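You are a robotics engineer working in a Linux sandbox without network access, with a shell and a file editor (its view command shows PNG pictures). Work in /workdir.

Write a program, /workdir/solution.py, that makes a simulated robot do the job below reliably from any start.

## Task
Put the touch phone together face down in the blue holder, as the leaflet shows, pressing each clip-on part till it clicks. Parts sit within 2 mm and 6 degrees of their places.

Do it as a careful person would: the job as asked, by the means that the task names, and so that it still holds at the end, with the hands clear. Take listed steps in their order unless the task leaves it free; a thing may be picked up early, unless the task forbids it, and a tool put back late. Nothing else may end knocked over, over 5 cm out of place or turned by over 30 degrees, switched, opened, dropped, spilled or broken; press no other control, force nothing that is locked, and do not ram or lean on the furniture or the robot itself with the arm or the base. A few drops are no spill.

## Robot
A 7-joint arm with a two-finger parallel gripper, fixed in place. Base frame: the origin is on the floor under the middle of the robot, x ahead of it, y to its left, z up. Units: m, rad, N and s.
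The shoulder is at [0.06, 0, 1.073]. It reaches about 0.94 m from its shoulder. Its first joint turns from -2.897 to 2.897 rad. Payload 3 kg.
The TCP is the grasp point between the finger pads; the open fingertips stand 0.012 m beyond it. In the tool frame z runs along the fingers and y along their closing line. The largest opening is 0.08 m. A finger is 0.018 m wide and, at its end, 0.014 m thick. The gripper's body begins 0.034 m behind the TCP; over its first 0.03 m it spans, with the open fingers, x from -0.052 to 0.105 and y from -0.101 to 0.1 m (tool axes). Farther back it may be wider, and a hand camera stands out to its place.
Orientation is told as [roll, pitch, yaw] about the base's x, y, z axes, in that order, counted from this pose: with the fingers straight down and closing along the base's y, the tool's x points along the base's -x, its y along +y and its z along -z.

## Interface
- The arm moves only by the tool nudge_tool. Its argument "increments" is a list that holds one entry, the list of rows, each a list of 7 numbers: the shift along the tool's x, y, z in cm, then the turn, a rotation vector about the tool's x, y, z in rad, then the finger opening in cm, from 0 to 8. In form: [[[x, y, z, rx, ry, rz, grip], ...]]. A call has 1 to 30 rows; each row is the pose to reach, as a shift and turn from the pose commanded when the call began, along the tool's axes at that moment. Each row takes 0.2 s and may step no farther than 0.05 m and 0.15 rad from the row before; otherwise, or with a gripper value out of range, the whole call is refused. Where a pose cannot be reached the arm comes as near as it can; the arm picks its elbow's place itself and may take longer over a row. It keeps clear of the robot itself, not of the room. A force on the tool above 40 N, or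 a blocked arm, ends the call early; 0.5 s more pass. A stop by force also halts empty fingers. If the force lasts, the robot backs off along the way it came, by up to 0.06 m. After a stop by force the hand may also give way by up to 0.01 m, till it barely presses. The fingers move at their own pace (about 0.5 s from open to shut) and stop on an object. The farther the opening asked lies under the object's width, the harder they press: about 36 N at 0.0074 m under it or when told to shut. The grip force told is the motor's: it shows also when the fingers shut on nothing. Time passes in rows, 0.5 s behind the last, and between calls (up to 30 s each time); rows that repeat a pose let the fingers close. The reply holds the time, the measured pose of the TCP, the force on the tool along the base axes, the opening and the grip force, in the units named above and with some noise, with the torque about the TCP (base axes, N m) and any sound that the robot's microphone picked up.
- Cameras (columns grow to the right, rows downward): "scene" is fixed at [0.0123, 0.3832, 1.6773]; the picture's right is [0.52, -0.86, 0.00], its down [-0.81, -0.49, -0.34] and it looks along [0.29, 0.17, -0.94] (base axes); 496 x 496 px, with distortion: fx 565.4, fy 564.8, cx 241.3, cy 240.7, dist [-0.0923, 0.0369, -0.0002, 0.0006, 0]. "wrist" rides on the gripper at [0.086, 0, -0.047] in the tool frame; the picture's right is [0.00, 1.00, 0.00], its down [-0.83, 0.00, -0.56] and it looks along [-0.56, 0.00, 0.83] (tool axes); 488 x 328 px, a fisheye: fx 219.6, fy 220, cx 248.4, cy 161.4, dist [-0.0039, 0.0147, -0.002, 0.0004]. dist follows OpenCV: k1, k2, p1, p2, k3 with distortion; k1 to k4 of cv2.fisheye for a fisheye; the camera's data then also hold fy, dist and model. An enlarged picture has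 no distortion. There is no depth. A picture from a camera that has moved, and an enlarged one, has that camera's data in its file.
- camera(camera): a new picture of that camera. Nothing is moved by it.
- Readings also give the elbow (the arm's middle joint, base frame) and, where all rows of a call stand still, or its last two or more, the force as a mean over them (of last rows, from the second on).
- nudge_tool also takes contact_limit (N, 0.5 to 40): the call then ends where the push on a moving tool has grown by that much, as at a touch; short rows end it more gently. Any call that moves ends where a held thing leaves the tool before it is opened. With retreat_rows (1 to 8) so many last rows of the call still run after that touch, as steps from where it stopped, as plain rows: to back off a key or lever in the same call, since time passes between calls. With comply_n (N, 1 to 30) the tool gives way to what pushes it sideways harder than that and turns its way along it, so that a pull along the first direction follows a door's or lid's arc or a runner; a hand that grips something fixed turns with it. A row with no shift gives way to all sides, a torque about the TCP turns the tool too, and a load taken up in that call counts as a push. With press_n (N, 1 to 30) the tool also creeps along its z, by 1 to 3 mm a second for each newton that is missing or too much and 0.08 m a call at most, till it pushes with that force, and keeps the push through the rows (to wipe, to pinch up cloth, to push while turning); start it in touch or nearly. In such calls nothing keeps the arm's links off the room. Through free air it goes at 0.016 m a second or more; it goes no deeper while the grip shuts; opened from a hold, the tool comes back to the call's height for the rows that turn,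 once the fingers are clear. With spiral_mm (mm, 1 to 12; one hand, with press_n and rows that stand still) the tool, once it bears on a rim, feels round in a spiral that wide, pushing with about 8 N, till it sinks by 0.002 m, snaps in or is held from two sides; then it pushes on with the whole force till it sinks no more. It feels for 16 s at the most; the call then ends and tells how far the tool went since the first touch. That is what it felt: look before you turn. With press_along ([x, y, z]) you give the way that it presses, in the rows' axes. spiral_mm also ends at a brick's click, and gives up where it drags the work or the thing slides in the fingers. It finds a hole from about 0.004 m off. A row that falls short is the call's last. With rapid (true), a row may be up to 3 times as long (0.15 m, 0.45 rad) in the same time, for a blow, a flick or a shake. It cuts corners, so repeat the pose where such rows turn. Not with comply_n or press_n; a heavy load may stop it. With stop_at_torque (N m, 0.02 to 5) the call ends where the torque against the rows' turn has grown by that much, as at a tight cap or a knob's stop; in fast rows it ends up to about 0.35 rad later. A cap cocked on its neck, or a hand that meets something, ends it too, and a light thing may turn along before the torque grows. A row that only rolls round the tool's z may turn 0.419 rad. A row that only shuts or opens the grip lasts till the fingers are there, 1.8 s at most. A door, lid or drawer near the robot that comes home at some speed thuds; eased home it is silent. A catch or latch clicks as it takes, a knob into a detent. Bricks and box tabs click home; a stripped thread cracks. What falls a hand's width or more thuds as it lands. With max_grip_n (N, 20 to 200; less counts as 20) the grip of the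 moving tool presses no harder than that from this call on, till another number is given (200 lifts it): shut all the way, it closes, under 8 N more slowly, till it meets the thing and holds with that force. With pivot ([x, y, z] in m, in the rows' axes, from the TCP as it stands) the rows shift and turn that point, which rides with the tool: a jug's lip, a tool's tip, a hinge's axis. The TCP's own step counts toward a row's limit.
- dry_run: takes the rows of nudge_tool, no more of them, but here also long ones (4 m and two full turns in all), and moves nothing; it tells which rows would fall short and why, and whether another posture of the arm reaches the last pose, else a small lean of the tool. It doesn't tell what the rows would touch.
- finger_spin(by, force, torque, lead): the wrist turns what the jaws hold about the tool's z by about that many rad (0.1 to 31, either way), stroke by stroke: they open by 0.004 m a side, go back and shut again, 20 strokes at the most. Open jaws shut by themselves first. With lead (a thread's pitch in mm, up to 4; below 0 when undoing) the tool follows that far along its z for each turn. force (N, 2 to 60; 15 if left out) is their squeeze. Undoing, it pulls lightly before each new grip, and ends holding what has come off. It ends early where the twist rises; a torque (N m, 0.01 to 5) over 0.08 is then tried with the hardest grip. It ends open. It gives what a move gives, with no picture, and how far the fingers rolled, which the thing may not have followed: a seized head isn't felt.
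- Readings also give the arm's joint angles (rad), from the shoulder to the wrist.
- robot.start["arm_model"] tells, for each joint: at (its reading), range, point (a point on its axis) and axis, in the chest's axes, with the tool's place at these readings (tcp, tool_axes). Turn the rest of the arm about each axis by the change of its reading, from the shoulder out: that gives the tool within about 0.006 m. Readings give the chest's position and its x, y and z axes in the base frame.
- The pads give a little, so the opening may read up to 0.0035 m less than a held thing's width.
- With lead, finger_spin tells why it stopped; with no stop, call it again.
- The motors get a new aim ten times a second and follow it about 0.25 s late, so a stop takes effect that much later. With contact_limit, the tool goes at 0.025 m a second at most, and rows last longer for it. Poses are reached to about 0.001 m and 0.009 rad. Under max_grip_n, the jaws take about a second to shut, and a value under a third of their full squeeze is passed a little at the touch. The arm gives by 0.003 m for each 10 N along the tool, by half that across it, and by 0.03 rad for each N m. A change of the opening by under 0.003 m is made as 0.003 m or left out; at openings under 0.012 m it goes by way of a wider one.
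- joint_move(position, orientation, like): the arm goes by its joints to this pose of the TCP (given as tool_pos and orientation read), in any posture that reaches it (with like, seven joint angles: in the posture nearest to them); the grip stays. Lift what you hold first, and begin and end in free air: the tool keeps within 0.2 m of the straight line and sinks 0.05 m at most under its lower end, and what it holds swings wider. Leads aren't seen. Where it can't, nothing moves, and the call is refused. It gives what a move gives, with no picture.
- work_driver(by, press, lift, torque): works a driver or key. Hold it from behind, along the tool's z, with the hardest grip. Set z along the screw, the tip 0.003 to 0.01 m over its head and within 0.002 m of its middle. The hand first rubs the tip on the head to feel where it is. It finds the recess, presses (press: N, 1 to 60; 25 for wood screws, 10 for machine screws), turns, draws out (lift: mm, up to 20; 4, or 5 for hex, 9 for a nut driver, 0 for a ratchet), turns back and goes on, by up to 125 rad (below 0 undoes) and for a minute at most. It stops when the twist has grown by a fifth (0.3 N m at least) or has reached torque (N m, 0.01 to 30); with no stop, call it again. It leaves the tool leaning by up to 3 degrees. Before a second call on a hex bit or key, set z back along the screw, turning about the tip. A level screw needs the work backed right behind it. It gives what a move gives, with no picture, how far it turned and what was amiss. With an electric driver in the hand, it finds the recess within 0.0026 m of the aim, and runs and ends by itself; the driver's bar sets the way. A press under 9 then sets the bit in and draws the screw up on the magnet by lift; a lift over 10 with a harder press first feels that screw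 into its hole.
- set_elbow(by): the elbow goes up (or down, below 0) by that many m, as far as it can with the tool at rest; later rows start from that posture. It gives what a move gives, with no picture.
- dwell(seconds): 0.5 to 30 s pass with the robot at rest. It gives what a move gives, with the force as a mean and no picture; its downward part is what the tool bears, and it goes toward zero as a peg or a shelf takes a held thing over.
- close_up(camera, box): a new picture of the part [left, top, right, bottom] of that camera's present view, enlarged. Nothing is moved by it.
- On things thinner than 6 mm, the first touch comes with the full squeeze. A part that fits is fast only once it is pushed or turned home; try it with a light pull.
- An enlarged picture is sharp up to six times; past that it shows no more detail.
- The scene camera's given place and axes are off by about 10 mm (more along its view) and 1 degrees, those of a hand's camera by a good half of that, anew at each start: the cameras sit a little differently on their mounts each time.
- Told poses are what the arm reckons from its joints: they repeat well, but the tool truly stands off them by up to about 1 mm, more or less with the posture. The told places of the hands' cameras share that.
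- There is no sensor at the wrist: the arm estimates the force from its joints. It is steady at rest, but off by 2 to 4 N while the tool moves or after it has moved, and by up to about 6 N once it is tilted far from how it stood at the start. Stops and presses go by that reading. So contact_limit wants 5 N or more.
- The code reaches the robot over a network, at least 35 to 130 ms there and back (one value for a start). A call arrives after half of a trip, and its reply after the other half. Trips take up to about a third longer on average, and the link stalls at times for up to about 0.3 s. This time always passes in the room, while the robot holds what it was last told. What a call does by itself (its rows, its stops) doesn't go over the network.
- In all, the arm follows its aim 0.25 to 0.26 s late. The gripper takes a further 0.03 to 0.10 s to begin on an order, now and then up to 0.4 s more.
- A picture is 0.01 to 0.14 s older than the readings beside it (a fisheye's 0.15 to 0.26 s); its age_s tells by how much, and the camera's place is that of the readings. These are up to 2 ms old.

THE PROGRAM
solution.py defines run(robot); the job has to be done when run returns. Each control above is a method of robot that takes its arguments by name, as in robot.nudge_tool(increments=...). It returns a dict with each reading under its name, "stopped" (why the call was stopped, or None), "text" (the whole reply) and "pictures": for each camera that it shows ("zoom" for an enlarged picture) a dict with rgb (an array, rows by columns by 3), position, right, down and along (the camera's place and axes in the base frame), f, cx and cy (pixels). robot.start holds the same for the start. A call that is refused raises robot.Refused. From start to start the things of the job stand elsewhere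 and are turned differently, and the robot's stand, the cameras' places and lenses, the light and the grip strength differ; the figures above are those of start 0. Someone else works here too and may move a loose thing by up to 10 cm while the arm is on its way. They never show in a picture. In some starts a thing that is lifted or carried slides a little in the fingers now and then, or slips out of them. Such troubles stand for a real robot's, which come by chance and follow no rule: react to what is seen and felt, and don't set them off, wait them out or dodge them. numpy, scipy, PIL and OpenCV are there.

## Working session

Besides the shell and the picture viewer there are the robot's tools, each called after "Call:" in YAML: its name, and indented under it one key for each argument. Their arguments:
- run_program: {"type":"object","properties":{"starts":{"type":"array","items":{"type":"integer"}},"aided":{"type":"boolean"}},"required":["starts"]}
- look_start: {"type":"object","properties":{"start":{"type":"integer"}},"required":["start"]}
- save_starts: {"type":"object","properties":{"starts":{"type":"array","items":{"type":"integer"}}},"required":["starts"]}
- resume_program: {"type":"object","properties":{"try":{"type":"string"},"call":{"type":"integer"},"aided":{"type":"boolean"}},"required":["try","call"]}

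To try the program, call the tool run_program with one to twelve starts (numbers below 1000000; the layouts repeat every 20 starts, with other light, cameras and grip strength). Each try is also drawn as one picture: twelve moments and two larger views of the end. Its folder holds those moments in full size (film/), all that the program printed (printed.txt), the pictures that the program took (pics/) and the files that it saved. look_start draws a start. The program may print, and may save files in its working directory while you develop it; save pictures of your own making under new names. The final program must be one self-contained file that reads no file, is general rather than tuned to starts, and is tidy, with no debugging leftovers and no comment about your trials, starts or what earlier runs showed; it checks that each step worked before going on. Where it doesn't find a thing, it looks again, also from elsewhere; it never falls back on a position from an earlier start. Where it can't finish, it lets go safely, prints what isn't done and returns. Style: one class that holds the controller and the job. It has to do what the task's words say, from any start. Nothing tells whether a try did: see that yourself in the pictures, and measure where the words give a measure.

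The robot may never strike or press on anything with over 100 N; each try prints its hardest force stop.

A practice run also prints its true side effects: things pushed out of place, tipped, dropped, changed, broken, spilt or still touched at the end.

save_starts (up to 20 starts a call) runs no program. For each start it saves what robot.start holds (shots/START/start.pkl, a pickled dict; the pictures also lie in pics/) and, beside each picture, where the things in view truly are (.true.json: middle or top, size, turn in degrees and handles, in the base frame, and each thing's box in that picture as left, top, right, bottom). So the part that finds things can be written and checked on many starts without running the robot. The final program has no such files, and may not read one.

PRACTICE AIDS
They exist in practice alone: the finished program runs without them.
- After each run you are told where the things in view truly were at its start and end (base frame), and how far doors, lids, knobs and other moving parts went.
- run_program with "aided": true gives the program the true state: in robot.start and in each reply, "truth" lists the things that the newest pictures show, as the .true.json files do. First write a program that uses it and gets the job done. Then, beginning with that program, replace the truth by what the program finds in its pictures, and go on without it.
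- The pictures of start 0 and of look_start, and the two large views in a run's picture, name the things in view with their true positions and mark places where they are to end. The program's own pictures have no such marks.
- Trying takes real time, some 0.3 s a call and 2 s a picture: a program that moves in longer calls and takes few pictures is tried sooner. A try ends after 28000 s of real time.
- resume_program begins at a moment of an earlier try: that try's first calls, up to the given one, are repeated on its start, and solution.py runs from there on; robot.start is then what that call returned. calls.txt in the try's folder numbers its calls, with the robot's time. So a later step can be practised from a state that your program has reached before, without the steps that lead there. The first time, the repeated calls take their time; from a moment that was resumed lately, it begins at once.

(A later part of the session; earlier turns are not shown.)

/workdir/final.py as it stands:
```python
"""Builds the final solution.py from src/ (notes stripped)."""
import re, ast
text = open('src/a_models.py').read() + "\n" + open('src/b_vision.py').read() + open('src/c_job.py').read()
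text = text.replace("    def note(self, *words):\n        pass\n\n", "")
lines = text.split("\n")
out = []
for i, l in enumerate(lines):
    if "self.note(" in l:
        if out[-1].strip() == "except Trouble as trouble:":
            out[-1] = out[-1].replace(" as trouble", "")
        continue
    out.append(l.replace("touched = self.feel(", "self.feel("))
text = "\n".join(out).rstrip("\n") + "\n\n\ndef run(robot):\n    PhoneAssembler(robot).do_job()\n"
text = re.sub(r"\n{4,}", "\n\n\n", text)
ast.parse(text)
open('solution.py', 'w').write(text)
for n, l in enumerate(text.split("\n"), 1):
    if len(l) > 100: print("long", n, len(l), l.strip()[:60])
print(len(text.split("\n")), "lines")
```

```bash
cd /workdir && python3 final.py && sed -n 1,500p solution.py
```

```text
1298 lines
"""Puts the touch phone together, face down in the blue holder, in the leaflet's order.

Every part is found by the edges of its outline and markings. The hand camera is first
calibrated on the holder; each part is then measured where it lies, again in the fingers,
and once more in its seat. Poses are 4x4 matrices in the base frame, in m. A part's frame
lies in the middle of its underside, with x toward the earpiece end; its drawing is in mm.
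"""
import contextlib
import copy
import itertools
import time
from dataclasses import dataclass, replace

import cv2
import numpy as np
from scipy.spatial.transform import Rotation

MM = 0.001
UP = np.array([0, 0, 1.0])
EDGE_NOISE = 0.2   # mm, of one edge point
SHAKE = 0.001      # rad, of the hand camera's told pose
COLOURS = {
    "wood": (150, 112, 62), "table": (150, 150, 145), "blue": (48, 72, 110),
    "rose": (185, 130, 105), "cream": (190, 180, 155), "glass": (135, 133, 130),
    "black": (40, 40, 40), "white": (200, 200, 190), "orange": (175, 95, 25),
    "laminate": (50, 68, 92), "gold": (200, 170, 80), "silver": (165, 163, 150),
    "teal": (35, 115, 85), "red": (165, 55, 45), "yellow": (190, 150, 25),
    "green": (50, 115, 60), "amber": (185, 140, 55), "lens": (39, 57, 102),
    "grey": (57, 60, 59),
}


def box(length, width, x=0.0, y=0.0, corner=0.4, sides="nesw"):
    """The straight sides of a rectangle, anticlockwise, less `corner` at both ends."""
    a, b = length / 2, width / 2
    lines = {"s": (corner - a, -b, a - corner, -b), "e": (a, corner - b, a, b - corner),
             "n": (a - corner, b, corner - a, b), "w": (-a, b - corner, -a, corner - b)}
    return [np.add(lines[side], (x, y, x, y)) for side in sides]


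def disc(radius, x=0.0, y=0.0):
    """Short tangents all round a circle, anticlockwise."""
    turns = np.linspace(0, 2 * np.pi, 12 if radius < 2 else 24, endpoint=False)
    return [np.array([x + radius * c + 0.1 * s, y + radius * s - 0.1 * c,
                      x + radius * c - 0.1 * s, y + radius * s + 0.1 * c])
            for c, s in zip(np.cos(turns), np.sin(turns))]


def mark(lines, height, inside, outside=None, wall=0.0, bevel=0.0, glossy=False):
    """An edge between two colours; outside None is whatever the part lies on.

    `wall` is the height of a step that drops outward (above 0) or inward (below 0), `bevel`
    the radius that rounds it. On a glossy face, reflections may change the colour.
    """
    return lines, height, inside, outside, wall, bevel, glossy


def tone(colours):
    return np.log(np.asarray(colours, np.float32) + 12)


class Drawing:
    """Sample points along a thing's edges, with their normals and colours."""

    def __init__(self, spacing, *marks):
        rows, self.inside = [], []
        for index, (lines, height, inside, outside, wall, bevel, glossy) in enumerate(marks):
            self.inside.append(inside)
            step = tone(COLOURS[outside or "wood"]) - tone(COLOURS[inside])
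            for x0, y0, x1, y1 in lines:
                length = np.hypot(x1 - x0, y1 - y0)
                count = max(1, round(length / spacing))
                for t in (np.arange(count) + 0.5) / count:
                    rows.append([x0 + t * (x1 - x0), y0 + t * (y1 - y0), height,
                                 (y1 - y0) / length, (x0 - x1) / length, 0, wall, bevel, index,
                                 outside is None or glossy, *(step / np.linalg.norm(step))])
        rows = np.array(rows, float)
        self.points, self.normals = rows[:, :3] * MM, rows[:, 3:6]
        self.wall, self.bevel, self.mark = rows[:, 6] * MM, rows[:, 7] * MM, rows[:, 8].astype(int)
        self.any_colour, self.contrast = rows[:, 9] > 0, rows[:, 10:13]
        self.height = float(np.median(self.points[:, 2]))
        self.half_size = np.abs(self.points[:, :2]).max(axis=0)
        self.radius = float(np.linalg.norm(self.points[:, :2], axis=1).max())
        self.large = self.radius > 0.025

    def seen_from(self, eye):
        """The sample points, moved round their bevels to where an eye at that place sees them."""
        sight = eye - self.points
        tilt = np.arctan2(-np.sum(sight * self.normals, axis=1), sight[:, 2])[:, None]
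        return self.points + self.bevel[:, None] * (
            (np.cos(tilt) - 1) * self.normals + (np.sin(tilt) - 1) * UP)

    def spread_out(self, count):
        """About `count` of the sample points, as many from each mark."""
        groups = [np.flatnonzero(self.mark == index) for index in np.unique(self.mark)]
        share = (np.arange(count // len(groups)) + 0.5) / (count // len(groups))
        return np.concatenate([group[(share * len(group)).astype(int)] for group in groups])

    def without(self, hidden):
        """A copy that lacks the sample points marked as hidden."""
        other = copy.copy(self)
        for name in ("points", "normals", "wall", "bevel", "mark", "any_colour", "contrast"):
            setattr(other, name, getattr(self, name)[~hidden])
        return other


DRAWINGS = {
    "holder": Drawing(
        2.0,
        mark(box(136, 84, corner=4, sides="ns") + box(136, 24, 0, 26, sides="ew")
             + box(136, 24, 0, -26, sides="ew"), 0, "blue", "table", 18, 2.25),
        mark([(45.95, 5.4, 45.95, -5.4), (46.76, -5.49, 53.24, -0.61),
              (53.24, 0.61, 46.76, 5.49)] * 3, 0, "yellow", "blue")),
    "stand": Drawing(2.0, mark(box(79.8, 35.6, corner=1), 0, "black", None, 10)),
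    "touch panel": Drawing(
        2.0,
        mark(box(111.9, 58, corner=10), 4.5, "rose", None, 4.5),
        mark(box(67.9, 46), 1.3, "glass", "cream", glossy=True),
        mark(box(5, 12, 45.9) * 3, 1.3, "black", "cream")),
    "display module": Drawing(
        2.0,
        mark(box(73, 49.6), 3.0, "white", None, 3.0),
        mark(box(13.9, 30, -28.95, sides="nes"), 2.9, "orange", "white")),
    "home button": Drawing(
        0.8,
        mark(box(8, 18, corner=1), 3.0, "amber", None, 3.0, 0.4),
        mark(disc(1.63) * 3, 3.0, "black", "amber")),
    "earpiece": Drawing(
        0.8,
        mark(box(6, 15, corner=0.7), 3.0, "black", None, 3.0, 0.2),
        mark(box(3.7, 10.1), 3.0, "white", "black")),
    "main board": Drawing(
        2.0,
        mark(box(104, 49.8, corner=7), 1.2, "laminate", None, 1.2),
        mark(box(26.05, 20.05, -2), 1.2, "gold", "laminate"),
        mark(box(23.9, 17.9, -2), 1.2, "laminate", "gold"),
        mark(box(13.1, 15, 22, -8.9), 2.1, "silver", "laminate", 1.0),
        mark(box(5.9, 14, -44.05, 4), 2.1, "silver", "laminate", 1.0),
        mark([line for y in (-4, -8, -12) for line in box(4.1, 2.5, 36, y)],
             1.2, "gold", "laminate")),
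    "camera": Drawing(
        0.6,
        mark(box(9, 9, corner=0.7), 5.0, "black", None, 5.0),
        *[mark(disc(1.63) * 2, 7.1, "lens", "grey", glossy=True)] * 2),
    "shield can": Drawing(
        1.0,
        mark(box(23.9, 17.95, corner=0.6), 2.3, "silver", None, 2.3, 0.3),
        mark([line for x in (-7, 0, 7) for y in (-4, 4) for line in disc(0.6, x, y)],
             2.3, "black", "silver")),
    "inner frame": Drawing(
        2.0,
        mark(box(111.9, 58, corner=10), 5.5, "rose", None, 5.5),
        mark(box(15.6, 26, 24, -11, sides="ew") + box(15.6, 12, 24, 15, sides="ew"),
             6.1, "black", "cream", 1.6),
        mark(box(6.1, 6.1, 24, -11.05) + box(6.1, 6.1, 24, 14.95), 6.1, "gold", "black"),
        mark(box(46, 35, -12, sides="nsw"), 4.5, "glass", "cream", glossy=True),
        mark(box(11.8, 11.8, 43.95, 7.97), 4.5, "black", "cream", -0.2)),
    "coin motor": Drawing(
        0.8,
        mark(disc(5.02), 3.3, "silver", None, 3.3),
        mark(disc(3.83), 3.3, "green", "silver")),
    "ringer": Drawing(
        1.0,
        mark(box(10, 22, corner=0.8), 3.8, "black", None, 3.8, 0.4),
        mark(box(7.3, 17.1), 3.8, "red", "black")),
    "memory card": Drawing(
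        0.8,
        mark(box(15, 6.3, 0, -2.25, sides="sw"), 1.1, "black", None, 1.1),
        mark(box(15, 4.4, 0, 3.3, sides="nww"), 1.1, "red"),
        mark(box(15, 4.4, 0, 3.3, sides="ees"), 1.1, "red", "black")),
    "sim card": Drawing(
        1.0,
        mark([(-7.1, -12.5, 7.1, -12.5), (7.5, -12.1, 7.5, 7.6), (2.6, 12.5, -7.1, 12.5),
              (-7.5, 12.1, -7.5, -12.1)], 0.85, "yellow", None, 0.85),
        mark([(7.1, 8.45, 3.5, 12.05)] * 3, 0.85, "yellow", "black")),
    "battery": Drawing(
        1.5,
        mark([(-23.4, -18.9, 19.6, -18.9), (19.6, 18.9, -23.4, 18.9), (-24.4, 18, -24.4, -18)],
             4.7, "teal", None, 4.7, 0.4),
        mark(box(24.5, 9.25, -7.3, -10.55), 4.7, "white", "teal"),
        mark([(20.45, -18, 20.45, 18)], 4.7, "teal", "black"),
        mark([line for y in (-9, 0, 9) for line in box(3.2, 3.7, 22.9, y, sides="ns")],
             4.7, "gold", "black")),
    "back cover": Drawing(
        2.0,
        mark(box(111.9, 58, corner=10), 5.3, "rose", None, 5.3),
        mark(disc(5.4, 44, 8), 5.3, "white", "rose", glossy=True),
        mark(disc(3.7, 44, 8), 5.3, "black", "white"),
        mark(box(6.9, 16, -45.95, sides="ew") * 2, 5.3, "black", "rose")),
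}
HOLDER, STAND = DRAWINGS["holder"], DRAWINGS["stand"]


def pose(x=0.0, y=0.0, z=0.0, yaw=0.0):
    c, s = np.cos(yaw), np.sin(yaw)
    return np.array([[c, -s, 0, x], [s, c, 0, y], [0, 0, 1, z], [0, 0, 0, 1.0]])


def twist(six):
    """The pose given by a shift and a rotation vector."""
    out = np.eye(4)
    out[:3, 3], out[:3, :3] = six[:3], Rotation.from_rotvec(six[3:6]).as_matrix()
    return out


def between(a, b):
    """Shift and rotation vector that lead from pose a to pose b, in a's axes."""
    step = np.linalg.inv(a) @ b
    return np.r_[step[:3, 3], Rotation.from_matrix(step[:3, :3]).as_rotvec()]


def apply(frame, points):
    return np.asarray(points) @ frame[:3, :3].T + frame[:3, 3]


def yaw_of(frame):
    return np.arctan2(frame[1, 0], frame[0, 0])


def wrap(angle, period=2 * np.pi):
    return (angle + period / 2) % period - period / 2


class View:
    """A picture with its lens; `frame` is the camera's pose, `told` that pose uncorrected."""

    def __init__(self, picture, correction=np.eye(4)):
        self.lens = picture
        self.rgb = picture["rgb"].astype(np.float32)
        self.told = np.eye(4)
        axes = np.column_stack([picture["right"], picture["down"], picture["along"]])
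        self.told[:3, :3] = Rotation.from_matrix(axes).as_matrix()
        self.told[:3, 3] = picture["position"]
        self.frame = self.told @ correction

    def project(self, points, frame=None):
        frame = self.frame if frame is None else frame
        local = (points - frame[:3, 3]) @ frame[:3, :3]
        flat = local[..., :2] / np.maximum(local[..., 2:], 1e-3)
        lens = self.lens
        if "dist" in lens:
            r = np.linalg.norm(flat, axis=-1, keepdims=True) + 1e-9
            k = lens["dist"]
            if lens["model"] == "fisheye":
                a = np.arctan(r)
                flat = flat * a / r * np.polyval([k[3], k[2], k[1], k[0], 1], a * a)
            else:
                flat = flat * np.polyval([k[4], k[1], k[0], 1], np.minimum(r * r, 1))
        return flat * (lens["f"], lens.get("fy", lens["f"])) + (lens["cx"], lens["cy"])

    def sample(self, points):
        """Colours at a 2-d array of points, and whether each point is in the picture."""
        pixels = self.project(points).astype(np.float32)
        rows, columns = self.rgb.shape[:2]
        seen = np.all((pixels > 1) & (pixels < (columns - 2, rows - 2)), axis=-1)
        return cv2.remap(self.rgb, pixels, None, cv2.INTER_LINEAR,
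                         borderMode=cv2.BORDER_REPLICATE), seen


def edge_map(views, middle, half, cell):
    """Colour edges of about unit strength, and tones, on a grid round the pose `middle`."""
    xs, ys = (np.arange(-h, h + 1) * cell for h in half)
    grid = apply(middle, np.stack([*np.meshgrid(xs, ys), np.zeros((len(ys), len(xs)))], axis=-1))
    edges, tones, weight = (np.zeros(grid.shape[:2] + (n,), np.float32) for n in (6, 3, 1))
    for view in views:
        colours, seen = view.sample(grid)
        level = tone(cv2.GaussianBlur(colours, (0, 0), 0.9))
        slope = np.dstack([cv2.Sobel(level, -1, 1, 0), cv2.Sobel(level, -1, 0, 1)]) / 8
        slope /= np.linalg.norm(slope, axis=-1, keepdims=True) + 0.03
        edges += slope * seen[..., None]
        tones += tone(colours) * seen[..., None]
        weight += seen[..., None]
    return edges / np.maximum(weight, 1), tones / np.maximum(weight, 1)


def likeness(tones, colour):
    """How well tones match a named colour, from 0 to 1; tint counts more than brightness."""
    difference = tones - tone(COLOURS[colour])
    bright = difference.mean(axis=-1)
    tint = np.sum((difference - bright[..., None]) ** 2, axis=-1)
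    return np.exp(-tint / 0.1 - bright ** 2 / 0.9)


def scan(drawing, views, middle, half, turns, cell, count=1):
    """The best few poses of a drawing in the plane of `middle`, within `half`, with scores."""
    rim = int(drawing.radius / cell) + 3
    nx, ny = (round(h / cell) for h in half)
    heights = dict(zip(drawing.mark, drawing.points[:, 2]))
    maps = {height: edge_map(views, middle @ pose(z=height), (nx + rim, ny + rim), cell)
            for height in set(heights.values())}
    edges = {index: maps[height][0] for index, height in heights.items()}
    fills = {index: likeness(maps[height][1], drawing.inside[index])
             for index, height in heights.items()}
    picked, filled = drawing.spread_out(96), drawing.spread_out(48)
    inner = drawing.points[filled] - drawing.normals[filled] * max(0.6 * MM, 0.9 * cell)
    best = np.full((2 * ny + 1, 2 * nx + 1), -1, np.float32)
    best_turn = np.zeros_like(best)
    for turn in turns:
        axes = pose(yaw=turn)[:2, :2]
        normals = drawing.normals[picked, :2] @ axes.T
        wanted = (normals[:, :, None] * drawing.contrast[picked, None, :]).reshape(-1, 1, 6)
        score = np.zeros_like(best)
        cells = np.round(drawing.points[picked, :2] @ axes.T / cell).astype(int) + rim
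        for (i, j), index, weights in zip(cells, drawing.mark[picked], wanted * 0.65 / len(picked)):
            score += cv2.transform(edges[index][j:j + 2 * ny + 1, i:i + 2 * nx + 1], weights)
        cells = np.round(inner[:, :2] @ axes.T / cell).astype(int) + rim
        for (i, j), index in zip(cells, drawing.mark[filled]):
            score += fills[index][j:j + 2 * ny + 1, i:i + 2 * nx + 1] * (0.35 / len(filled))
        best_turn[score > best] = turn
        best = np.maximum(best, score)
    peaks = []
    for _ in range(count):
        j, i = np.unravel_index(best.argmax(), best.shape)
        peaks.append((float(best[j, i]),
                      middle @ pose((i - nx) * cell, (j - ny) * cell, yaw=best_turn[j, i])))
        cv2.circle(best, (int(i), int(j)), int(0.6 * rim) + 2, -1, -1)
    return peaks


def best_match(drawing, views, guesses, half, turns, cell):
    """The best score and pose from scans round several guesses, such as at several heights."""
    return max((scan(drawing, views, guess, half, turns, cell)[0] for guess in guesses),
               key=lambda peak: peak[0])


def turns_within(drawing, angle, cell):
    """Turns up to `angle` either way, so close that no edge moves by much more than a cell."""
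    count = int(np.ceil(angle * drawing.radius / (1.5 * cell)))
    return np.linspace(-angle, angle, 2 * count + 1)


@dataclass
class Edges:
    """Where a drawing's sample points were found in one view."""
    view: View
    points: np.ndarray
    pixels: np.ndarray
    across: np.ndarray
    index: np.ndarray
    expected: np.ndarray

    def misfit(self, place, camera):
        """Distance of each point from its edge, in mm across the line of sight."""
        pixels = self.view.project(apply(place, self.points), camera)
        return np.sum((pixels - self.pixels) * self.across, axis=1)


def find_edges(drawing, view, place, reach):
    """Looks up to `reach` either side of each expected edge for the right step in colour."""
    own = drawing.seen_from(apply(np.linalg.inv(place), view.frame[:3, 3]))
    points = apply(place, own)
    normals = drawing.normals @ place[:3, :3].T
    along = np.cross(place[:3, 2], normals)
    sight = view.frame[:3, 3] - points
    wall_shown = drawing.wall * np.sum(normals * sight, axis=1) / np.abs(sight @ place[:3, 2])
    pixel = np.linalg.norm(sight, axis=1).mean() / view.lens["f"]
    step = max(0.6 * pixel, reach / 25)
    count = int(reach / step) + 4
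    offsets = np.arange(-count, count + 1) * step
    lines = points[:, None] + offsets[:, None] * normals[:, None]
    strips = [view.sample(lines + side * pixel * along[:, None]) for side in (-1.5, 0, 1.5)]
    profile = cv2.GaussianBlur(np.mean([s[0] for s in strips], axis=0), (5, 1), 1.0)
    usable = strips[1][1].all(axis=1) & (wall_shown < 0.2 * MM)

    change = tone(profile[:, 4:]) - tone(profile[:, :-4])
    size = np.linalg.norm(change, axis=-1)
    aligned = np.sum(change * drawing.contrast[:, None], axis=-1)
    strength = np.where(drawing.any_colour[:, None], size, aligned * (aligned > 0.6 * size))
    slope = np.linalg.norm(profile[:, 3:-1] - profile[:, 1:-3], axis=-1)
    peak = (slope[:, 1:-1] >= slope[:, :-2]) & (slope[:, 1:-1] > slope[:, 2:])
    strength = strength[:, 1:-1] * peak
    nearness = np.exp(-0.5 * (offsets[3:-3] / reach) ** 2)
    rows, k = np.arange(len(points)), (np.sqrt(strength) * nearness).argmax(axis=1)
    left, top, right = (slope[rows, k + i] for i in range(3))
    found = offsets[k + 3] + step * 0.5 * (left - right) / np.minimum(left - 2 * top + right, -1e-6)

    index = np.flatnonzero(usable & (strength[rows, k] > 0.06))
    spots = points[index] + found[index, None] * normals[index]
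    pixels = view.project(spots)
    tangent = view.project(spots + MM * along[index]) - pixels
    across = tangent[:, ::-1] * (1, -1) / np.linalg.norm(tangent, axis=1, keepdims=True)
    return Edges(view, own[index], pixels, across * pixel / MM, index, usable)


def robust_step(misfits, x, tolerance):
    """Improves the unknowns x, each in units of its expected size; stray edges count little."""
    first = misfits(x)
    slopes = np.column_stack([(misfits(x + step) - first) / 0.01 for step in 0.01 * np.eye(len(x))])
    change = np.zeros(len(x))
    for width in tolerance * np.array([4, 3, 2, 1.5, 1, 1, 1, 1]):
        weights = 1 / (1 + ((first + slopes @ change) / width) ** 2) ** 2 / EDGE_NOISE ** 2
        change = -np.linalg.solve((slopes.T * weights) @ slopes + np.eye(len(x)),
                                  (slopes.T * weights) @ first + x)
    return x + change


def shaken(camera, wobble):
    """A camera's pose, turned a little: its told pose is unsteady by about SHAKE."""
    return camera @ twist(np.r_[0, 0, 0, wobble * SHAKE, 0])


def calibrate(drawing, views, place, doubt):
    """The hand camera's mounting error, and the pose of a level thing of known height.

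    In each view the thing may show up to `doubt` away from where it is expected.
    """
    spread = np.array([6 * MM, 6 * MM, 6 * MM, 0.012, 0.012, 0.012,
                       10 * MM, 10 * MM, 0.02 * MM, 0.002, 0.002, 0.05])

    def unpack(x):
        return twist(x[:6] * spread[:6]), place @ twist(x[6:12] * spread[6:])

    def misfits(x):
        correction, spot = unpack(x)
        return np.concatenate([edges.misfit(spot, shaken(edges.view.told @ correction, wobble))
                               for edges, wobble in zip(found, x[12:].reshape(-1, 2))])

    x = np.zeros(12 + 2 * len(views))
    found, loose = [], np.array([3 * MM, 3 * MM, 6 * MM, 0.015, 0.015, 0.04])
    guesses = [place @ pose(z=z) for z in np.arange(-doubt, doubt + MM, 3 * MM)]
    for view in views:
        _, near = best_match(drawing, [view], guesses, (1.5 * doubt, 1.5 * doubt),
                             turns_within(drawing, 0.07, MM), MM)
        found += fit(drawing, [view], near, loose, reach=3 * MM).found
    for tolerance in (5, 1, 0.3):
        x = robust_step(misfits, x, tolerance)
    for radius in (3, 2, 1.5, 1.0, 0.5, 0.35):
        correction, spot = unpack(x)
        for view in views:
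            view.frame = view.told @ correction
        found = [find_edges(drawing, view, spot, radius * MM) for view in views]
        x = robust_step(misfits, x, radius / 2)
    correction, spot = unpack(x)
    return correction, Fit.judge(drawing, spot, found, misfits(x))


@dataclass
class Fit:
    """A measured pose, and the shares of the edges in view that agree with it."""
    place: np.ndarray
    quality: float   # of all edges
    weakest: float   # of the mark that agrees least; of five or more, one may be hidden
    found: list

    @classmethod
    def judge(cls, drawing, place, found, misfits):
        marks = np.concatenate([drawing.mark[edges.index] for edges in found])
        agreeing = np.bincount(marks[np.abs(misfits) < 0.2], minlength=len(drawing.inside))
        expected = sum(np.bincount(drawing.mark[edges.expected], minlength=len(drawing.inside))
                       for edges in found)
        shares = np.sort((agreeing + 1) / (expected + 1))
        return cls(place, agreeing.sum() / max(expected.sum(), 10), shares[len(shares) // 5], found)


def fit(drawing, views, start, spread, prior=None, reach=MM):
    """Refines the pose `start` of a drawing, held to `prior` by the deviations `spread`."""
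    prior = start if prior is None else prior

    def misfits(x):
        place = prior @ twist(x[:6] * spread)
        return np.concatenate([edges.misfit(place, shaken(edges.view.frame, wobble))
                               for edges, wobble in zip(found, x[6:].reshape(-1, 2))])

    x = np.r_[between(prior, start) / spread, np.zeros(2 * len(views))]
    for radius in (reach, reach * 0.65, 0.5 * MM, 0.4 * MM):
        found = [find_edges(drawing, view, prior @ twist(x[:6] * spread), radius) for view in views]
        x = robust_step(misfits, x, radius / MM / 2)
    return Fit.judge(drawing, prior @ twist(x[:6] * spread), found, misfits(x))


def fit_aslant(drawing, views, level):
    """Fits a thing that may lie aslant, starting from several tilts of its best level pose."""
    spread = np.array([5 * MM, 5 * MM, 5 * MM, 0.15, 0.15, 0.1])
    tilt, reach = min(0.3, 8 * MM / drawing.radius), MM + 0.05 * drawing.radius
    starts = [level @ twist([0, 0, 0, roll, pitch, 0])
              for roll, pitch in itertools.product((0, -tilt, tilt), repeat=2)]
    if drawing.large:
        cell, tilts = drawing.radius / 35, np.linspace(-0.45, 0.45, 7)
        peaks = [scan(drawing, views, level @ twist([0, 0, z * MM, roll, pitch, 0]),
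                      (15 * MM, 15 * MM), turns_within(drawing, 0.2, cell), cell)[0]
                 for z, roll, pitch in itertools.product(range(-15, 16, 3), tilts, tilts)]
        starts += [place for _, place in sorted(peaks, key=lambda peak: -peak[0])[:12]]
    rough = [fit(drawing, views, start, spread, reach=reach).place for start in starts]
    results = [fit(drawing, views, start, spread, reach=reach / 2) for start in rough]
    return max(results, key=lambda result: round(result.quality + result.weakest / 3, 1))


def slide_between(drawing, place, before, after):
    """How far a thing's face has shifted along x between two views from the same place."""
    cell = (0.4 if drawing.large else 0.15) * MM
    face = pose(*apply(place, drawing.height * UP))
    outline = (apply(place, drawing.points) - face[:3, 3])[:, :2] / cell
    reach, rim = round(7 * MM / cell), 2 * round(0.7 * MM / cell) + 1
    half = np.abs(outline).max(axis=0).astype(int) + (reach + 1, 1)
    first, second = (edge_map([view], face, half, cell)[0][..., :3] for view in (before, after))
    mask = np.zeros(first.shape[:2], np.uint8)
    cv2.fillConvexPoly(mask, cv2.convexHull((outline + half).astype(np.int32)), 1)
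    first *= (np.linalg.norm(first, axis=-1) * cv2.erode(mask, np.ones((rim, rim))))[..., None]
    return (cv2.matchTemplate(second, first[:, reach:-reach], cv2.TM_CCORR).argmax() - reach) * cell
```

```bash
cd /workdir && sed -n 500,900p solution.py
```

```text
@dataclass
class Part:
    """How a part is held and where it goes; lengths in mm."""
    name: str
    base: str        # the thing that carries its seat
    seat: tuple      # in the base's frame
    turn: float      # of the hand against the part: 0 closes the jaws across the phone
    width: float     # between the jaws
    hold: float      # height of the fingertips over the part's underside
    floor: float     # the lowest the fingertips may go, in the base's frame
    top: float       # height of its top
    clips: bool = False
    period: float = 2 * np.pi   # the turn after which it looks the same
    sunken: bool = False        # its seat lies so far under `floor` that it needs a short grip
    hollow: float = 0.0         # how far its middle lies under its top
    aside: float = 0.0          # how far off its middle the jaws take it

    @property
    def drawing(self):
        return DRAWINGS[self.name]

    def grip(self, attempt):
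        """The usual way to hold the part, then others for where the fingers find no room."""
        length = 2 * self.drawing.half_size[1 if self.turn else 0] / MM
        crosswise = [replace(self, turn=ALONG - self.turn, width=length)] if length < 60 else []
        shifted = [replace(self, aside=side * max(0.3 * length, 8)) for side in (1, -1)]
        grips = [self, *crosswise, *shifted]
        return grips[attempt % len(grips)]


ALONG = -np.pi / 2
PARTS = [
    Part("touch panel", "holder", (0, 0, 0), 0, 58, -0.5, 0.9, 4.5, hollow=3.1),
    Part("display module", "touch panel", (0, 0, 1.4), 0, 49.6, -1.4, 5.3, 3.0),
    Part("home button", "touch panel", (-45.9, 0, 1.4), ALONG, 8, -1.2, 6.8, 3.0,
         period=np.pi, sunken=True),
    Part("earpiece", "touch panel", (45.9, 0, 1.4), ALONG, 6, -1.2, 6.8, 3.0,
         period=np.pi, sunken=True),
    Part("main board", "touch panel", (0, 0, 4.5), 0, 49.6, -3.0, 5.3, 1.2),
    Part("camera", "main board", (44, 8, 1.2), 0, 9, 0.5, 3.9, 7.1, clips=True, period=np.pi / 2),
    Part("shield can", "main board", (-2, 0, 1.2), 0, 18, -2.3, 2.1, 2.3, clips=True, period=np.pi),
    Part("inner frame", "touch panel", (0, 0, 4.5), 0, 58, 0.3, 5.0, 4.5, clips=True),
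    Part("coin motor", "inner frame", (43.9, -13, 4.5), ALONG, 10, -1.0, 7.8, 3.3, period=0.01),
    Part("ringer", "inner frame", (-45.9, 0, 4.5), ALONG, 10, -0.5, 6.8, 3.8, period=np.pi),
    Part("memory card", "inner frame", (24, 15, 6.1), 0, 11, -3.1, 8.0, 1.1, clips=True),
    Part("sim card", "inner frame", (24, -11, 6.1), 0, 25, -3.2, 8.0, 0.85, clips=True),
    Part("battery", "inner frame", (-12, 0, 4.5), 0, 37.6, 0.0, 6.8, 4.7, clips=True),
    Part("back cover", "inner frame", (0, 0, 5.5), 0, 58, 0.3, 6.0, 5.3, clips=True),
]

TOOL = pose(z=0.012) @ np.diag([1.0, -1, -1, 1])   # the TCP's frame in the hand's
SHOULDER = np.array([0.06, 0.0, 1.073])
STRETCH = 0.7194       # from the shoulder to the wrist, with the elbow straight
WRIST = 0.219, 0.088   # the wrist's height over the fingertips, and its offset toward the shoulder
REACH = 0.785          # level distance from the shoulder at which the hand works with ease
HOLDER_HEIGHT = 0.758  # a first guess; it is then felt
CRUISE = 0.026         # height of the fingertips over the holder while the hand travels
BEHIND = 0.012         # a part farther behind the holder's middle is too near the leaflet
LEAN = 0.2             # the hand's greatest tilt at a part that lies aslant
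SHORT_GRIP = 0.0019    # so much of a part's height the fingers cover in a short grip
DISPLAY_TOP = 0.0037   # over the touch panel's underside
PROUD = 0.0013         # a clip-on part stands this much too high until it has clicked

# The lower corners of the gripper's body, and its room between the holder's middle and the
# leaflet, which leans back: the distance at that height, and its gain with height.
BODY = [(x, y, 0.046) for x in (-0.052, 0.105) for y in (-0.101, 0.101)]
LEAFLET = 0.135, 0.35

# Postures: the fingertips' distance and height from the shoulder, the shoulder's and elbow's angle.
AT_EASE = 0.46, -0.05, -0.25, 2.45
TUCKED = (-0.074, 0.367, -1.15, 1.6), (0.035, 0.323, -1.15, 1.9), (-0.035, 0.428, -0.9, 1.3)

# How far a pose may differ from the expected one: x, y, z, roll, pitch, yaw.
LYING = np.array([2 * MM, 2 * MM, 1 * MM, 0.002, 0.002, 0.05])
SEATED = np.array([0.5 * MM, 0.5 * MM, 0.1 * MM, 0.001, 0.001, 0.01])
LOOSE = np.array([1 * MM, 1 * MM, 1 * MM, 0.05, 0.05, 0.05])
HELD = np.array([0.6 * MM, 0.4 * MM, 0.15 * MM, 0.005, 0.01, 0.01])


def outward(frame):
    """The level direction from the shoulder to a pose, and the distance."""
    way = (frame[:3, 3] - SHOULDER) * (1, 1, 0)
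    return way / np.linalg.norm(way), np.linalg.norm(way)


def bearing(frame):
    way, _ = outward(frame)
    return np.arctan2(way[1], way[0])


def heading(frame):
    """The hand's yaw in a pose, counted from the middle of the last joint's range."""
    return wrap(yaw_of(frame) - bearing(frame) - 1.25 * np.pi)


def reachable(target, spare=3 * MM):
    """A hand pose, leaned outward about the fingertips as far as the arm needs to get there."""
    way, _ = outward(target)
    leaned = target.copy()
    for angle in np.arange(0, 0.35, 0.003):
        lean = Rotation.from_rotvec(angle * np.cross(way, UP)).as_matrix()
        leaned[:3, :3] = lean @ target[:3, :3]
        wrist = apply(leaned, WRIST[0] * UP) - WRIST[1] * lean @ way
        if np.linalg.norm(wrist - SHOULDER) < STRETCH - spare:
            break
    return leaned


def sag(frame, opening):
    """How far the lowest corner of the leaning fingertips lies under their middle."""
    return np.abs(frame[2, :2]) @ (0.007, opening / 2 + 0.008)


def upright(frame):
    return pose(*frame[:3, 3], yaw_of(frame))


def apart(a, b):
    """The level distance between two poses."""
    return np.linalg.norm(a[:2, 3] - b[:2, 3])


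class Trouble(Exception):
    """A step that could not be done."""


class PhoneAssembler:
    """Controls the arm and does the job.

    The hand's frame lies between the fingertips, with z up and x toward the hand camera.
    """

    def __init__(self, robot):
        self.robot = robot
        self.clicked = False
        self.read(robot.start)
        self.aim, self.unsure, self.opening = self.hand, False, 0.08
        self.fisheye = robot.start["pictures"]["wrist"]
        self.mount = np.linalg.inv(self.hand) @ View(self.fisheye).told
        self.sightings = 1      # how many readings went into the hand camera's `mount`
        self.correction = np.eye(4)
        self.level = HOLDER_HEIGHT
        self.overview = []      # the survey's pictures, each with the spot it shows
        self.placed = {}        # poses of the holder and of the parts in it
        self.stands = {}        # poses of the emptied stands, by their parts
        self.pulled = {}        # how far trays were drawn forward, by the stands that served
        self.held = None        # pose of the part in the fingers, in the hand's frame
        self.first_look = None  # its picture from before it was lifted

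    # Moving

    def listen(self, reply):
        self.clicked |= any(line.startswith("heard") and ("snap" in line or "click" in line)
                            for line in reply["text"].splitlines())
        return reply

    def read(self, reply):
        self.reply = self.listen(reply)
        tool = np.eye(4)
        tool[:3, :3] = Rotation.from_euler("xyz", reply["orientation"]).as_matrix() * (-1, 1, -1)
        tool[:3, 3] = reply["tool_pos"]
        self.hand = tool @ np.linalg.inv(TOOL)

    def nudge(self, steps, **options):
        rows = [[*map(float, step[:3] * 100), *map(float, step[3:]), self.opening * 100]
                for step in steps]
        self.read(self.robot.nudge_tool(increments=[rows], **options))

    def move(self, *targets, pace=0.03, trust=0.35, **options):
        """Goes straight through poses, `pace` a row, and tells whether it got there unstopped.

        Rows count from the commanded pose, which is not told: `aim` keeps track of it, and is
        drawn toward the measured pose by the share `trust`.
        """
        path = [self.aim @ TOOL]
        for target in targets:
            start, step = path[-1], between(path[-1], target @ TOOL)
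            count = int(max(np.linalg.norm(step[:3]) / pace, np.linalg.norm(step[3:]) / 0.12)) + 1
            path += [start @ twist(step * min(k / count, 1)) for k in range(1, count + 2)]
        for first in range(0, len(path) - 1, 24):
            rows = path[first + 1:first + 25]
            self.nudge([between(path[first], row) for row in rows + rows[-1:]], **options)
            if self.reply["stopped"]:
                self.aim, self.unsure = self.hand, True
                return False
        error = between(targets[-1], self.hand)
        if self.unsure or (trust and np.linalg.norm(error[:3]) > 2.5 * MM):
            trust, self.unsure = 1, False
        self.aim = targets[-1] @ twist(error * trust)
        return True

    def rise(self, height, pace=0.01):
        return self.move(pose(z=height) @ self.aim, pace=pace)

    def take_posture(self, posture, toward, yaw):
        """Moves by the joints to a posture that faces a bearing; tells whether there was a way."""
        distance, height, shoulder, elbow = posture
        target = pose(*SHOULDER, toward) @ pose(distance, 0, height, yaw - toward)
        tool = target @ TOOL
        angles = Rotation.from_matrix(tool[:3, :3] * (-1, 1, -1)).as_euler("xyz")
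        like = np.array([toward, shoulder, 0, elbow, 0, np.pi - shoulder - elbow,
                         -wrap(yaw - toward - 1.25 * np.pi) - np.pi / 4])
        try:
            self.read(self.robot.joint_move(position=tool[:3, 3].tolist(),
                                            orientation=angles.tolist(), like=like.tolist()))
        except self.robot.Refused:
            return False
        self.aim, self.unsure = self.hand, True
        return True

    def swing(self, target):
        """Swings the arm, high over the table, till it faces a pose at ease.

        If the scene camera's post is in the way, the hand passes over the shoulder.
        """
        if self.hand[2, 3] < self.level + 0.18:
            back = -outward(self.hand)[0] * max(0.0, outward(self.hand)[1] - 0.55)
            self.move(pose(z=0.05) @ self.aim,
                      pose(*back[:2], self.level + 0.22 - self.aim[2, 3]) @ self.aim)
        detours = itertools.product(bearing(self.hand) + np.array([0, -0.4, 0.4, -0.8]), TUCKED)
        while not self.take_posture(AT_EASE, bearing(target), yaw_of(target)):
            if not any(self.take_posture(posture, toward, yaw_of(self.hand))
                       for toward, posture in detours):
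                return

    def crowding(self, target):
        """By how much the gripper's body would come too near the leaflet in a pose."""
        _, y, z = apply(np.linalg.inv(self.placed["holder"]) @ target, BODY).T
        return max(0.0, *(y - LEAFLET[0] - LEAFLET[1] * (z - BODY[0][2])))

    def travel(self, target):
        """Goes to a pose by way of the cruising height, gently if it carries a part."""
        height = self.level + CRUISE
        for _ in range(2):
            first, last = (pose(z=max(0.0, height - end[2, 3])) @ end for end in (self.aim, target))
            path = [first] if first[2, 3] > self.aim[2, 3] + 3 * MM else []
            turn = heading(target) - heading(first)
            if abs(turn) > 2.8:
                path.append(reachable(upright(first) @ pose(yaw=turn / 2)))
            if target[2, 3] < height:
                path.append(last)
            if not self.move(*path, target, pace=0.03 if self.held is None else 0.016):
                raise Trouble(f"the arm was stopped on its way: {self.reply['stopped']}")
            error = between(target, self.hand)
            if np.linalg.norm(error[:3]) < 0.02 and np.linalg.norm(error[3:]) < 0.2:
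                return
            self.swing(target)
        raise Trouble("a place is out of the arm's reach")

    def settle(self, target, within):
        """Comes down onto a pose, and anew while the joints stick too far off it along x, y or z.

        Tells whether the way was free.
        """
        for attempt in range(6):
            path = [target @ pose(z=4 * MM)] if attempt else []
            if not self.move(*path, target, pace=2.5 * MM, contact_limit=7):
                return False
            error = between(target, self.hand)
            if np.all(np.abs(error[:3]) < np.multiply(within, MM * (1 + 0.15 * attempt))):
                break
        return True

    def set_opening(self, opening, **options):
        self.opening = float(np.clip(opening, 0, 0.08))
        self.nudge([np.zeros(6)] * 6, **options)

    def feel(self, depth):
        """Lowers the hand slowly by up to `depth`; tells whether it touched something."""
        return not self.move(pose(z=-depth) @ self.aim, pace=0.7 * MM, trust=0, contact_limit=6)

    # Looking

    def close_up(self, spot, radius):
        """An enlarged picture of the surroundings of a point, from where the hand is."""
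        wide = View(self.fisheye)
        wide.frame = self.hand @ self.mount @ self.correction
        size = np.array(wide.rgb.shape[1::-1])
        middle = np.clip(wide.project(spot), 30, size - 30)
        distance = np.linalg.norm(spot - wide.frame[:3, 3])
        half = max(30, wide.lens["f"] * np.arctan(radius / distance))
        corners = np.r_[np.maximum(middle - half, 0), np.minimum(middle + half, size)]
        reply = self.listen(self.robot.close_up(camera="wrist", box=[int(c) for c in corners]))
        return View(reply["pictures"]["zoom"], self.correction)

    def look(self, spot, radius, yaw, ahead, height):
        """Photographs a point with the fingertips `ahead` of it and `height` over it.

        A picture is older than the pose told with it, so it counts only if the arm stood still.
        """
        target = pose(*spot, yaw) @ pose(-ahead, 0, height)
        target[2, 3] = max(target[2, 3], self.level + CRUISE)
        way, distance = outward(target)
        target[:3, 3] -= way * max(0.0, distance - REACH - 0.01)
        if "holder" in self.placed:
            target[:3, 3] -= self.placed["holder"][:3, 1] * self.crowding(target)
        self.opening = 0.08
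        self.travel(target)
        for allowed in (0.6, 0.8, 1.0):
            time.sleep(0.3)
            view = self.close_up(spot, radius)
            drift = between(self.hand @ self.mount, view.told)
            if np.linalg.norm(drift[:3] + 0.1 * np.cross(drift[3:], UP)) < allowed * MM:
                self.sightings += 1
                self.mount = self.mount @ twist(drift / min(self.sightings, 15))
                break
            self.read(self.robot.dwell(seconds=0.5))
        return view

    def look_over(self, drawing, place, turn, margin=5 * MM, slanting=True):
        """Steep and slanting views of a thing, with the hand turned as it is to work there."""
        yaw, middle = yaw_of(place) + turn, apply(place, drawing.height * UP)
        if drawing.radius > 0.045:
            ends = [apply(place, (x, 0, drawing.height)) for x in (-0.028, 0.028)]
            views = [self.look(end, 0.042 + margin, yaw, 0.06, 0.05) for end in ends]
        else:
            views = [self.look(middle, drawing.radius + margin, yaw, 0.065, 0.04)]
        if slanting:
            views.append(self.look(middle, 0.8 * drawing.radius + margin, yaw, 0.0, 0.03))
        return views

    def wide_views(self):
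        """Pictures of the table from both cameras, with the arm in one place after another."""
        yield View(self.robot.start["pictures"]["scene"])
        for angle in (1.0, 0.3, 1.7, -0.4, -1.1):
            self.swing(pose(*SHOULDER, angle) @ pose(0.5, yaw=np.pi))
            for camera in ("scene", "wrist"):
                yield View(self.robot.camera(camera=camera)["pictures"][camera])

    def find_holder(self):
        """Finds the holder in a wide view and confirms it from above."""
        outline = HOLDER.without(HOLDER.mark > 0)
        for wide in self.wide_views():
            eye, sight = wide.frame[:3, 3], wide.frame[:3, 2]
            middle = pose(*eye + sight * (self.level - eye[2]) / sight[2])
            for score, guess in scan(outline, [wide], middle, (0.55, 0.55),
                                     np.radians(np.arange(0, 180, 4)), 3 * MM, count=4):
                colours, seen = wide.sample(apply(guess, outline.points * 0.7)[None])
                blue = np.mean(likeness(tone(colours), "blue") * seen)
                way, distance = outward(guess)
                if score < 0.45 or blue < 0.4 or not 0.3 < distance < 0.87:
                    continue
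                if guess[:3, 1] @ way < 0:
                    guess = guess @ pose(yaw=np.pi)
                self.swing(guess @ pose(yaw=ALONG))
                view = self.look(guess[:3, 3], 0.11, yaw_of(guess) + ALONG, 0.02, 0.15)
                guesses = [guess @ pose(z=z * MM, yaw=yaw)
                           for z in range(-24, 25, 6) for yaw in (0, np.pi)]
                score, place = best_match(HOLDER, [view], guesses, (0.05, 0.05),
                                          turns_within(HOLDER, 0.14, MM), MM)
                if score > 0.45:
                    return pose(*place[:2, 3], self.level, yaw_of(place))
        raise Trouble("the holder was not found")

    def calibrate_camera(self, holder, views, stations, doubt):
        """Adds views of the holder, fits the hand camera's mounting to them, and tells its pose."""
        for turns in ((0.3, ALONG), (0.0, -1.2), (-0.4, -1.9)):
            new = [self.look(apply(holder, (x, 0, 0)), 0.075 + doubt, yaw_of(holder) + turn,
                             ahead, height) for turn in turns for x, ahead, height in stations]
            correction, result = calibrate(HOLDER, views + new, holder, doubt)
            if result.quality > 0.65:
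                self.correction = correction
                views += new
                return upright(result.place)
        raise Trouble("the hand camera could not be calibrated")

    def measure_holder(self):
        """Finds the holder, feels its height, and calibrates the hand camera on it."""
        views, high = [], ((0, 0.07, 0.11), (0, -0.02, 0.09))
        holder = self.calibrate_camera(self.find_holder(), views, high, 24 * MM)
        self.opening = 0.0
        self.travel(pose(z=0.04) @ reachable(holder @ pose(y=-0.012, z=-0.02), 5 * MM))
        if not self.feel(0.04):
            raise Trouble("the holder's top was not felt")
        self.level = holder[2, 3] = self.hand[2, 3] - sag(self.hand, 0)
        low = (0.03, 0.06, 0.05), (-0.03, 0.06, 0.05), (0.02, -0.01, 0.04)
        self.placed["holder"] = self.calibrate_camera(holder, views, low, 3 * MM)

    def survey(self, slanting=False):
        """Photographs the work area from above, or more from the front, where glare differs."""
        rows = (-0.01, (0.2, 0.01, -0.18)), (-0.14, (-0.18, 0.01, 0.2))
        spots = [self.placed["holder"] @ pose(x, y, -2 * MM) for y, xs in rows for x in xs]
        ahead = -0.04 if slanting else 0.03
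        self.overview = [(spot, self.look(spot[:3, 3], 0.115, yaw_of(spot) + ALONG, ahead, 0.15))
                         for spot in spots]

    def candidates(self, drawing, pictures, half=(0.115, 0.1), astray=False):
        """The likeliest places of a thing in pictures from above, best first.

        One that is `astray` may lie at any height and turn, also on the holder.
        """
        cell = (1.5 if drawing.large else 0.8) * MM
        turns = turns_within(drawing, np.pi if astray else 0.2, cell)
        peaks = [peak for spot, view in pictures for z in ((-12, 0, 12) if astray else (0,))
                 for peak in scan(drawing, [view], spot @ pose(z=z * MM), half, turns, cell, 3)]
        chosen = []
        for score, place in sorted(peaks, key=lambda peak: -peak[0]):
            x, y = between(self.placed["holder"], place)[:2]
            possible = y < 0.08 and (astray or abs(x) > 0.11 or y < -0.06)
```

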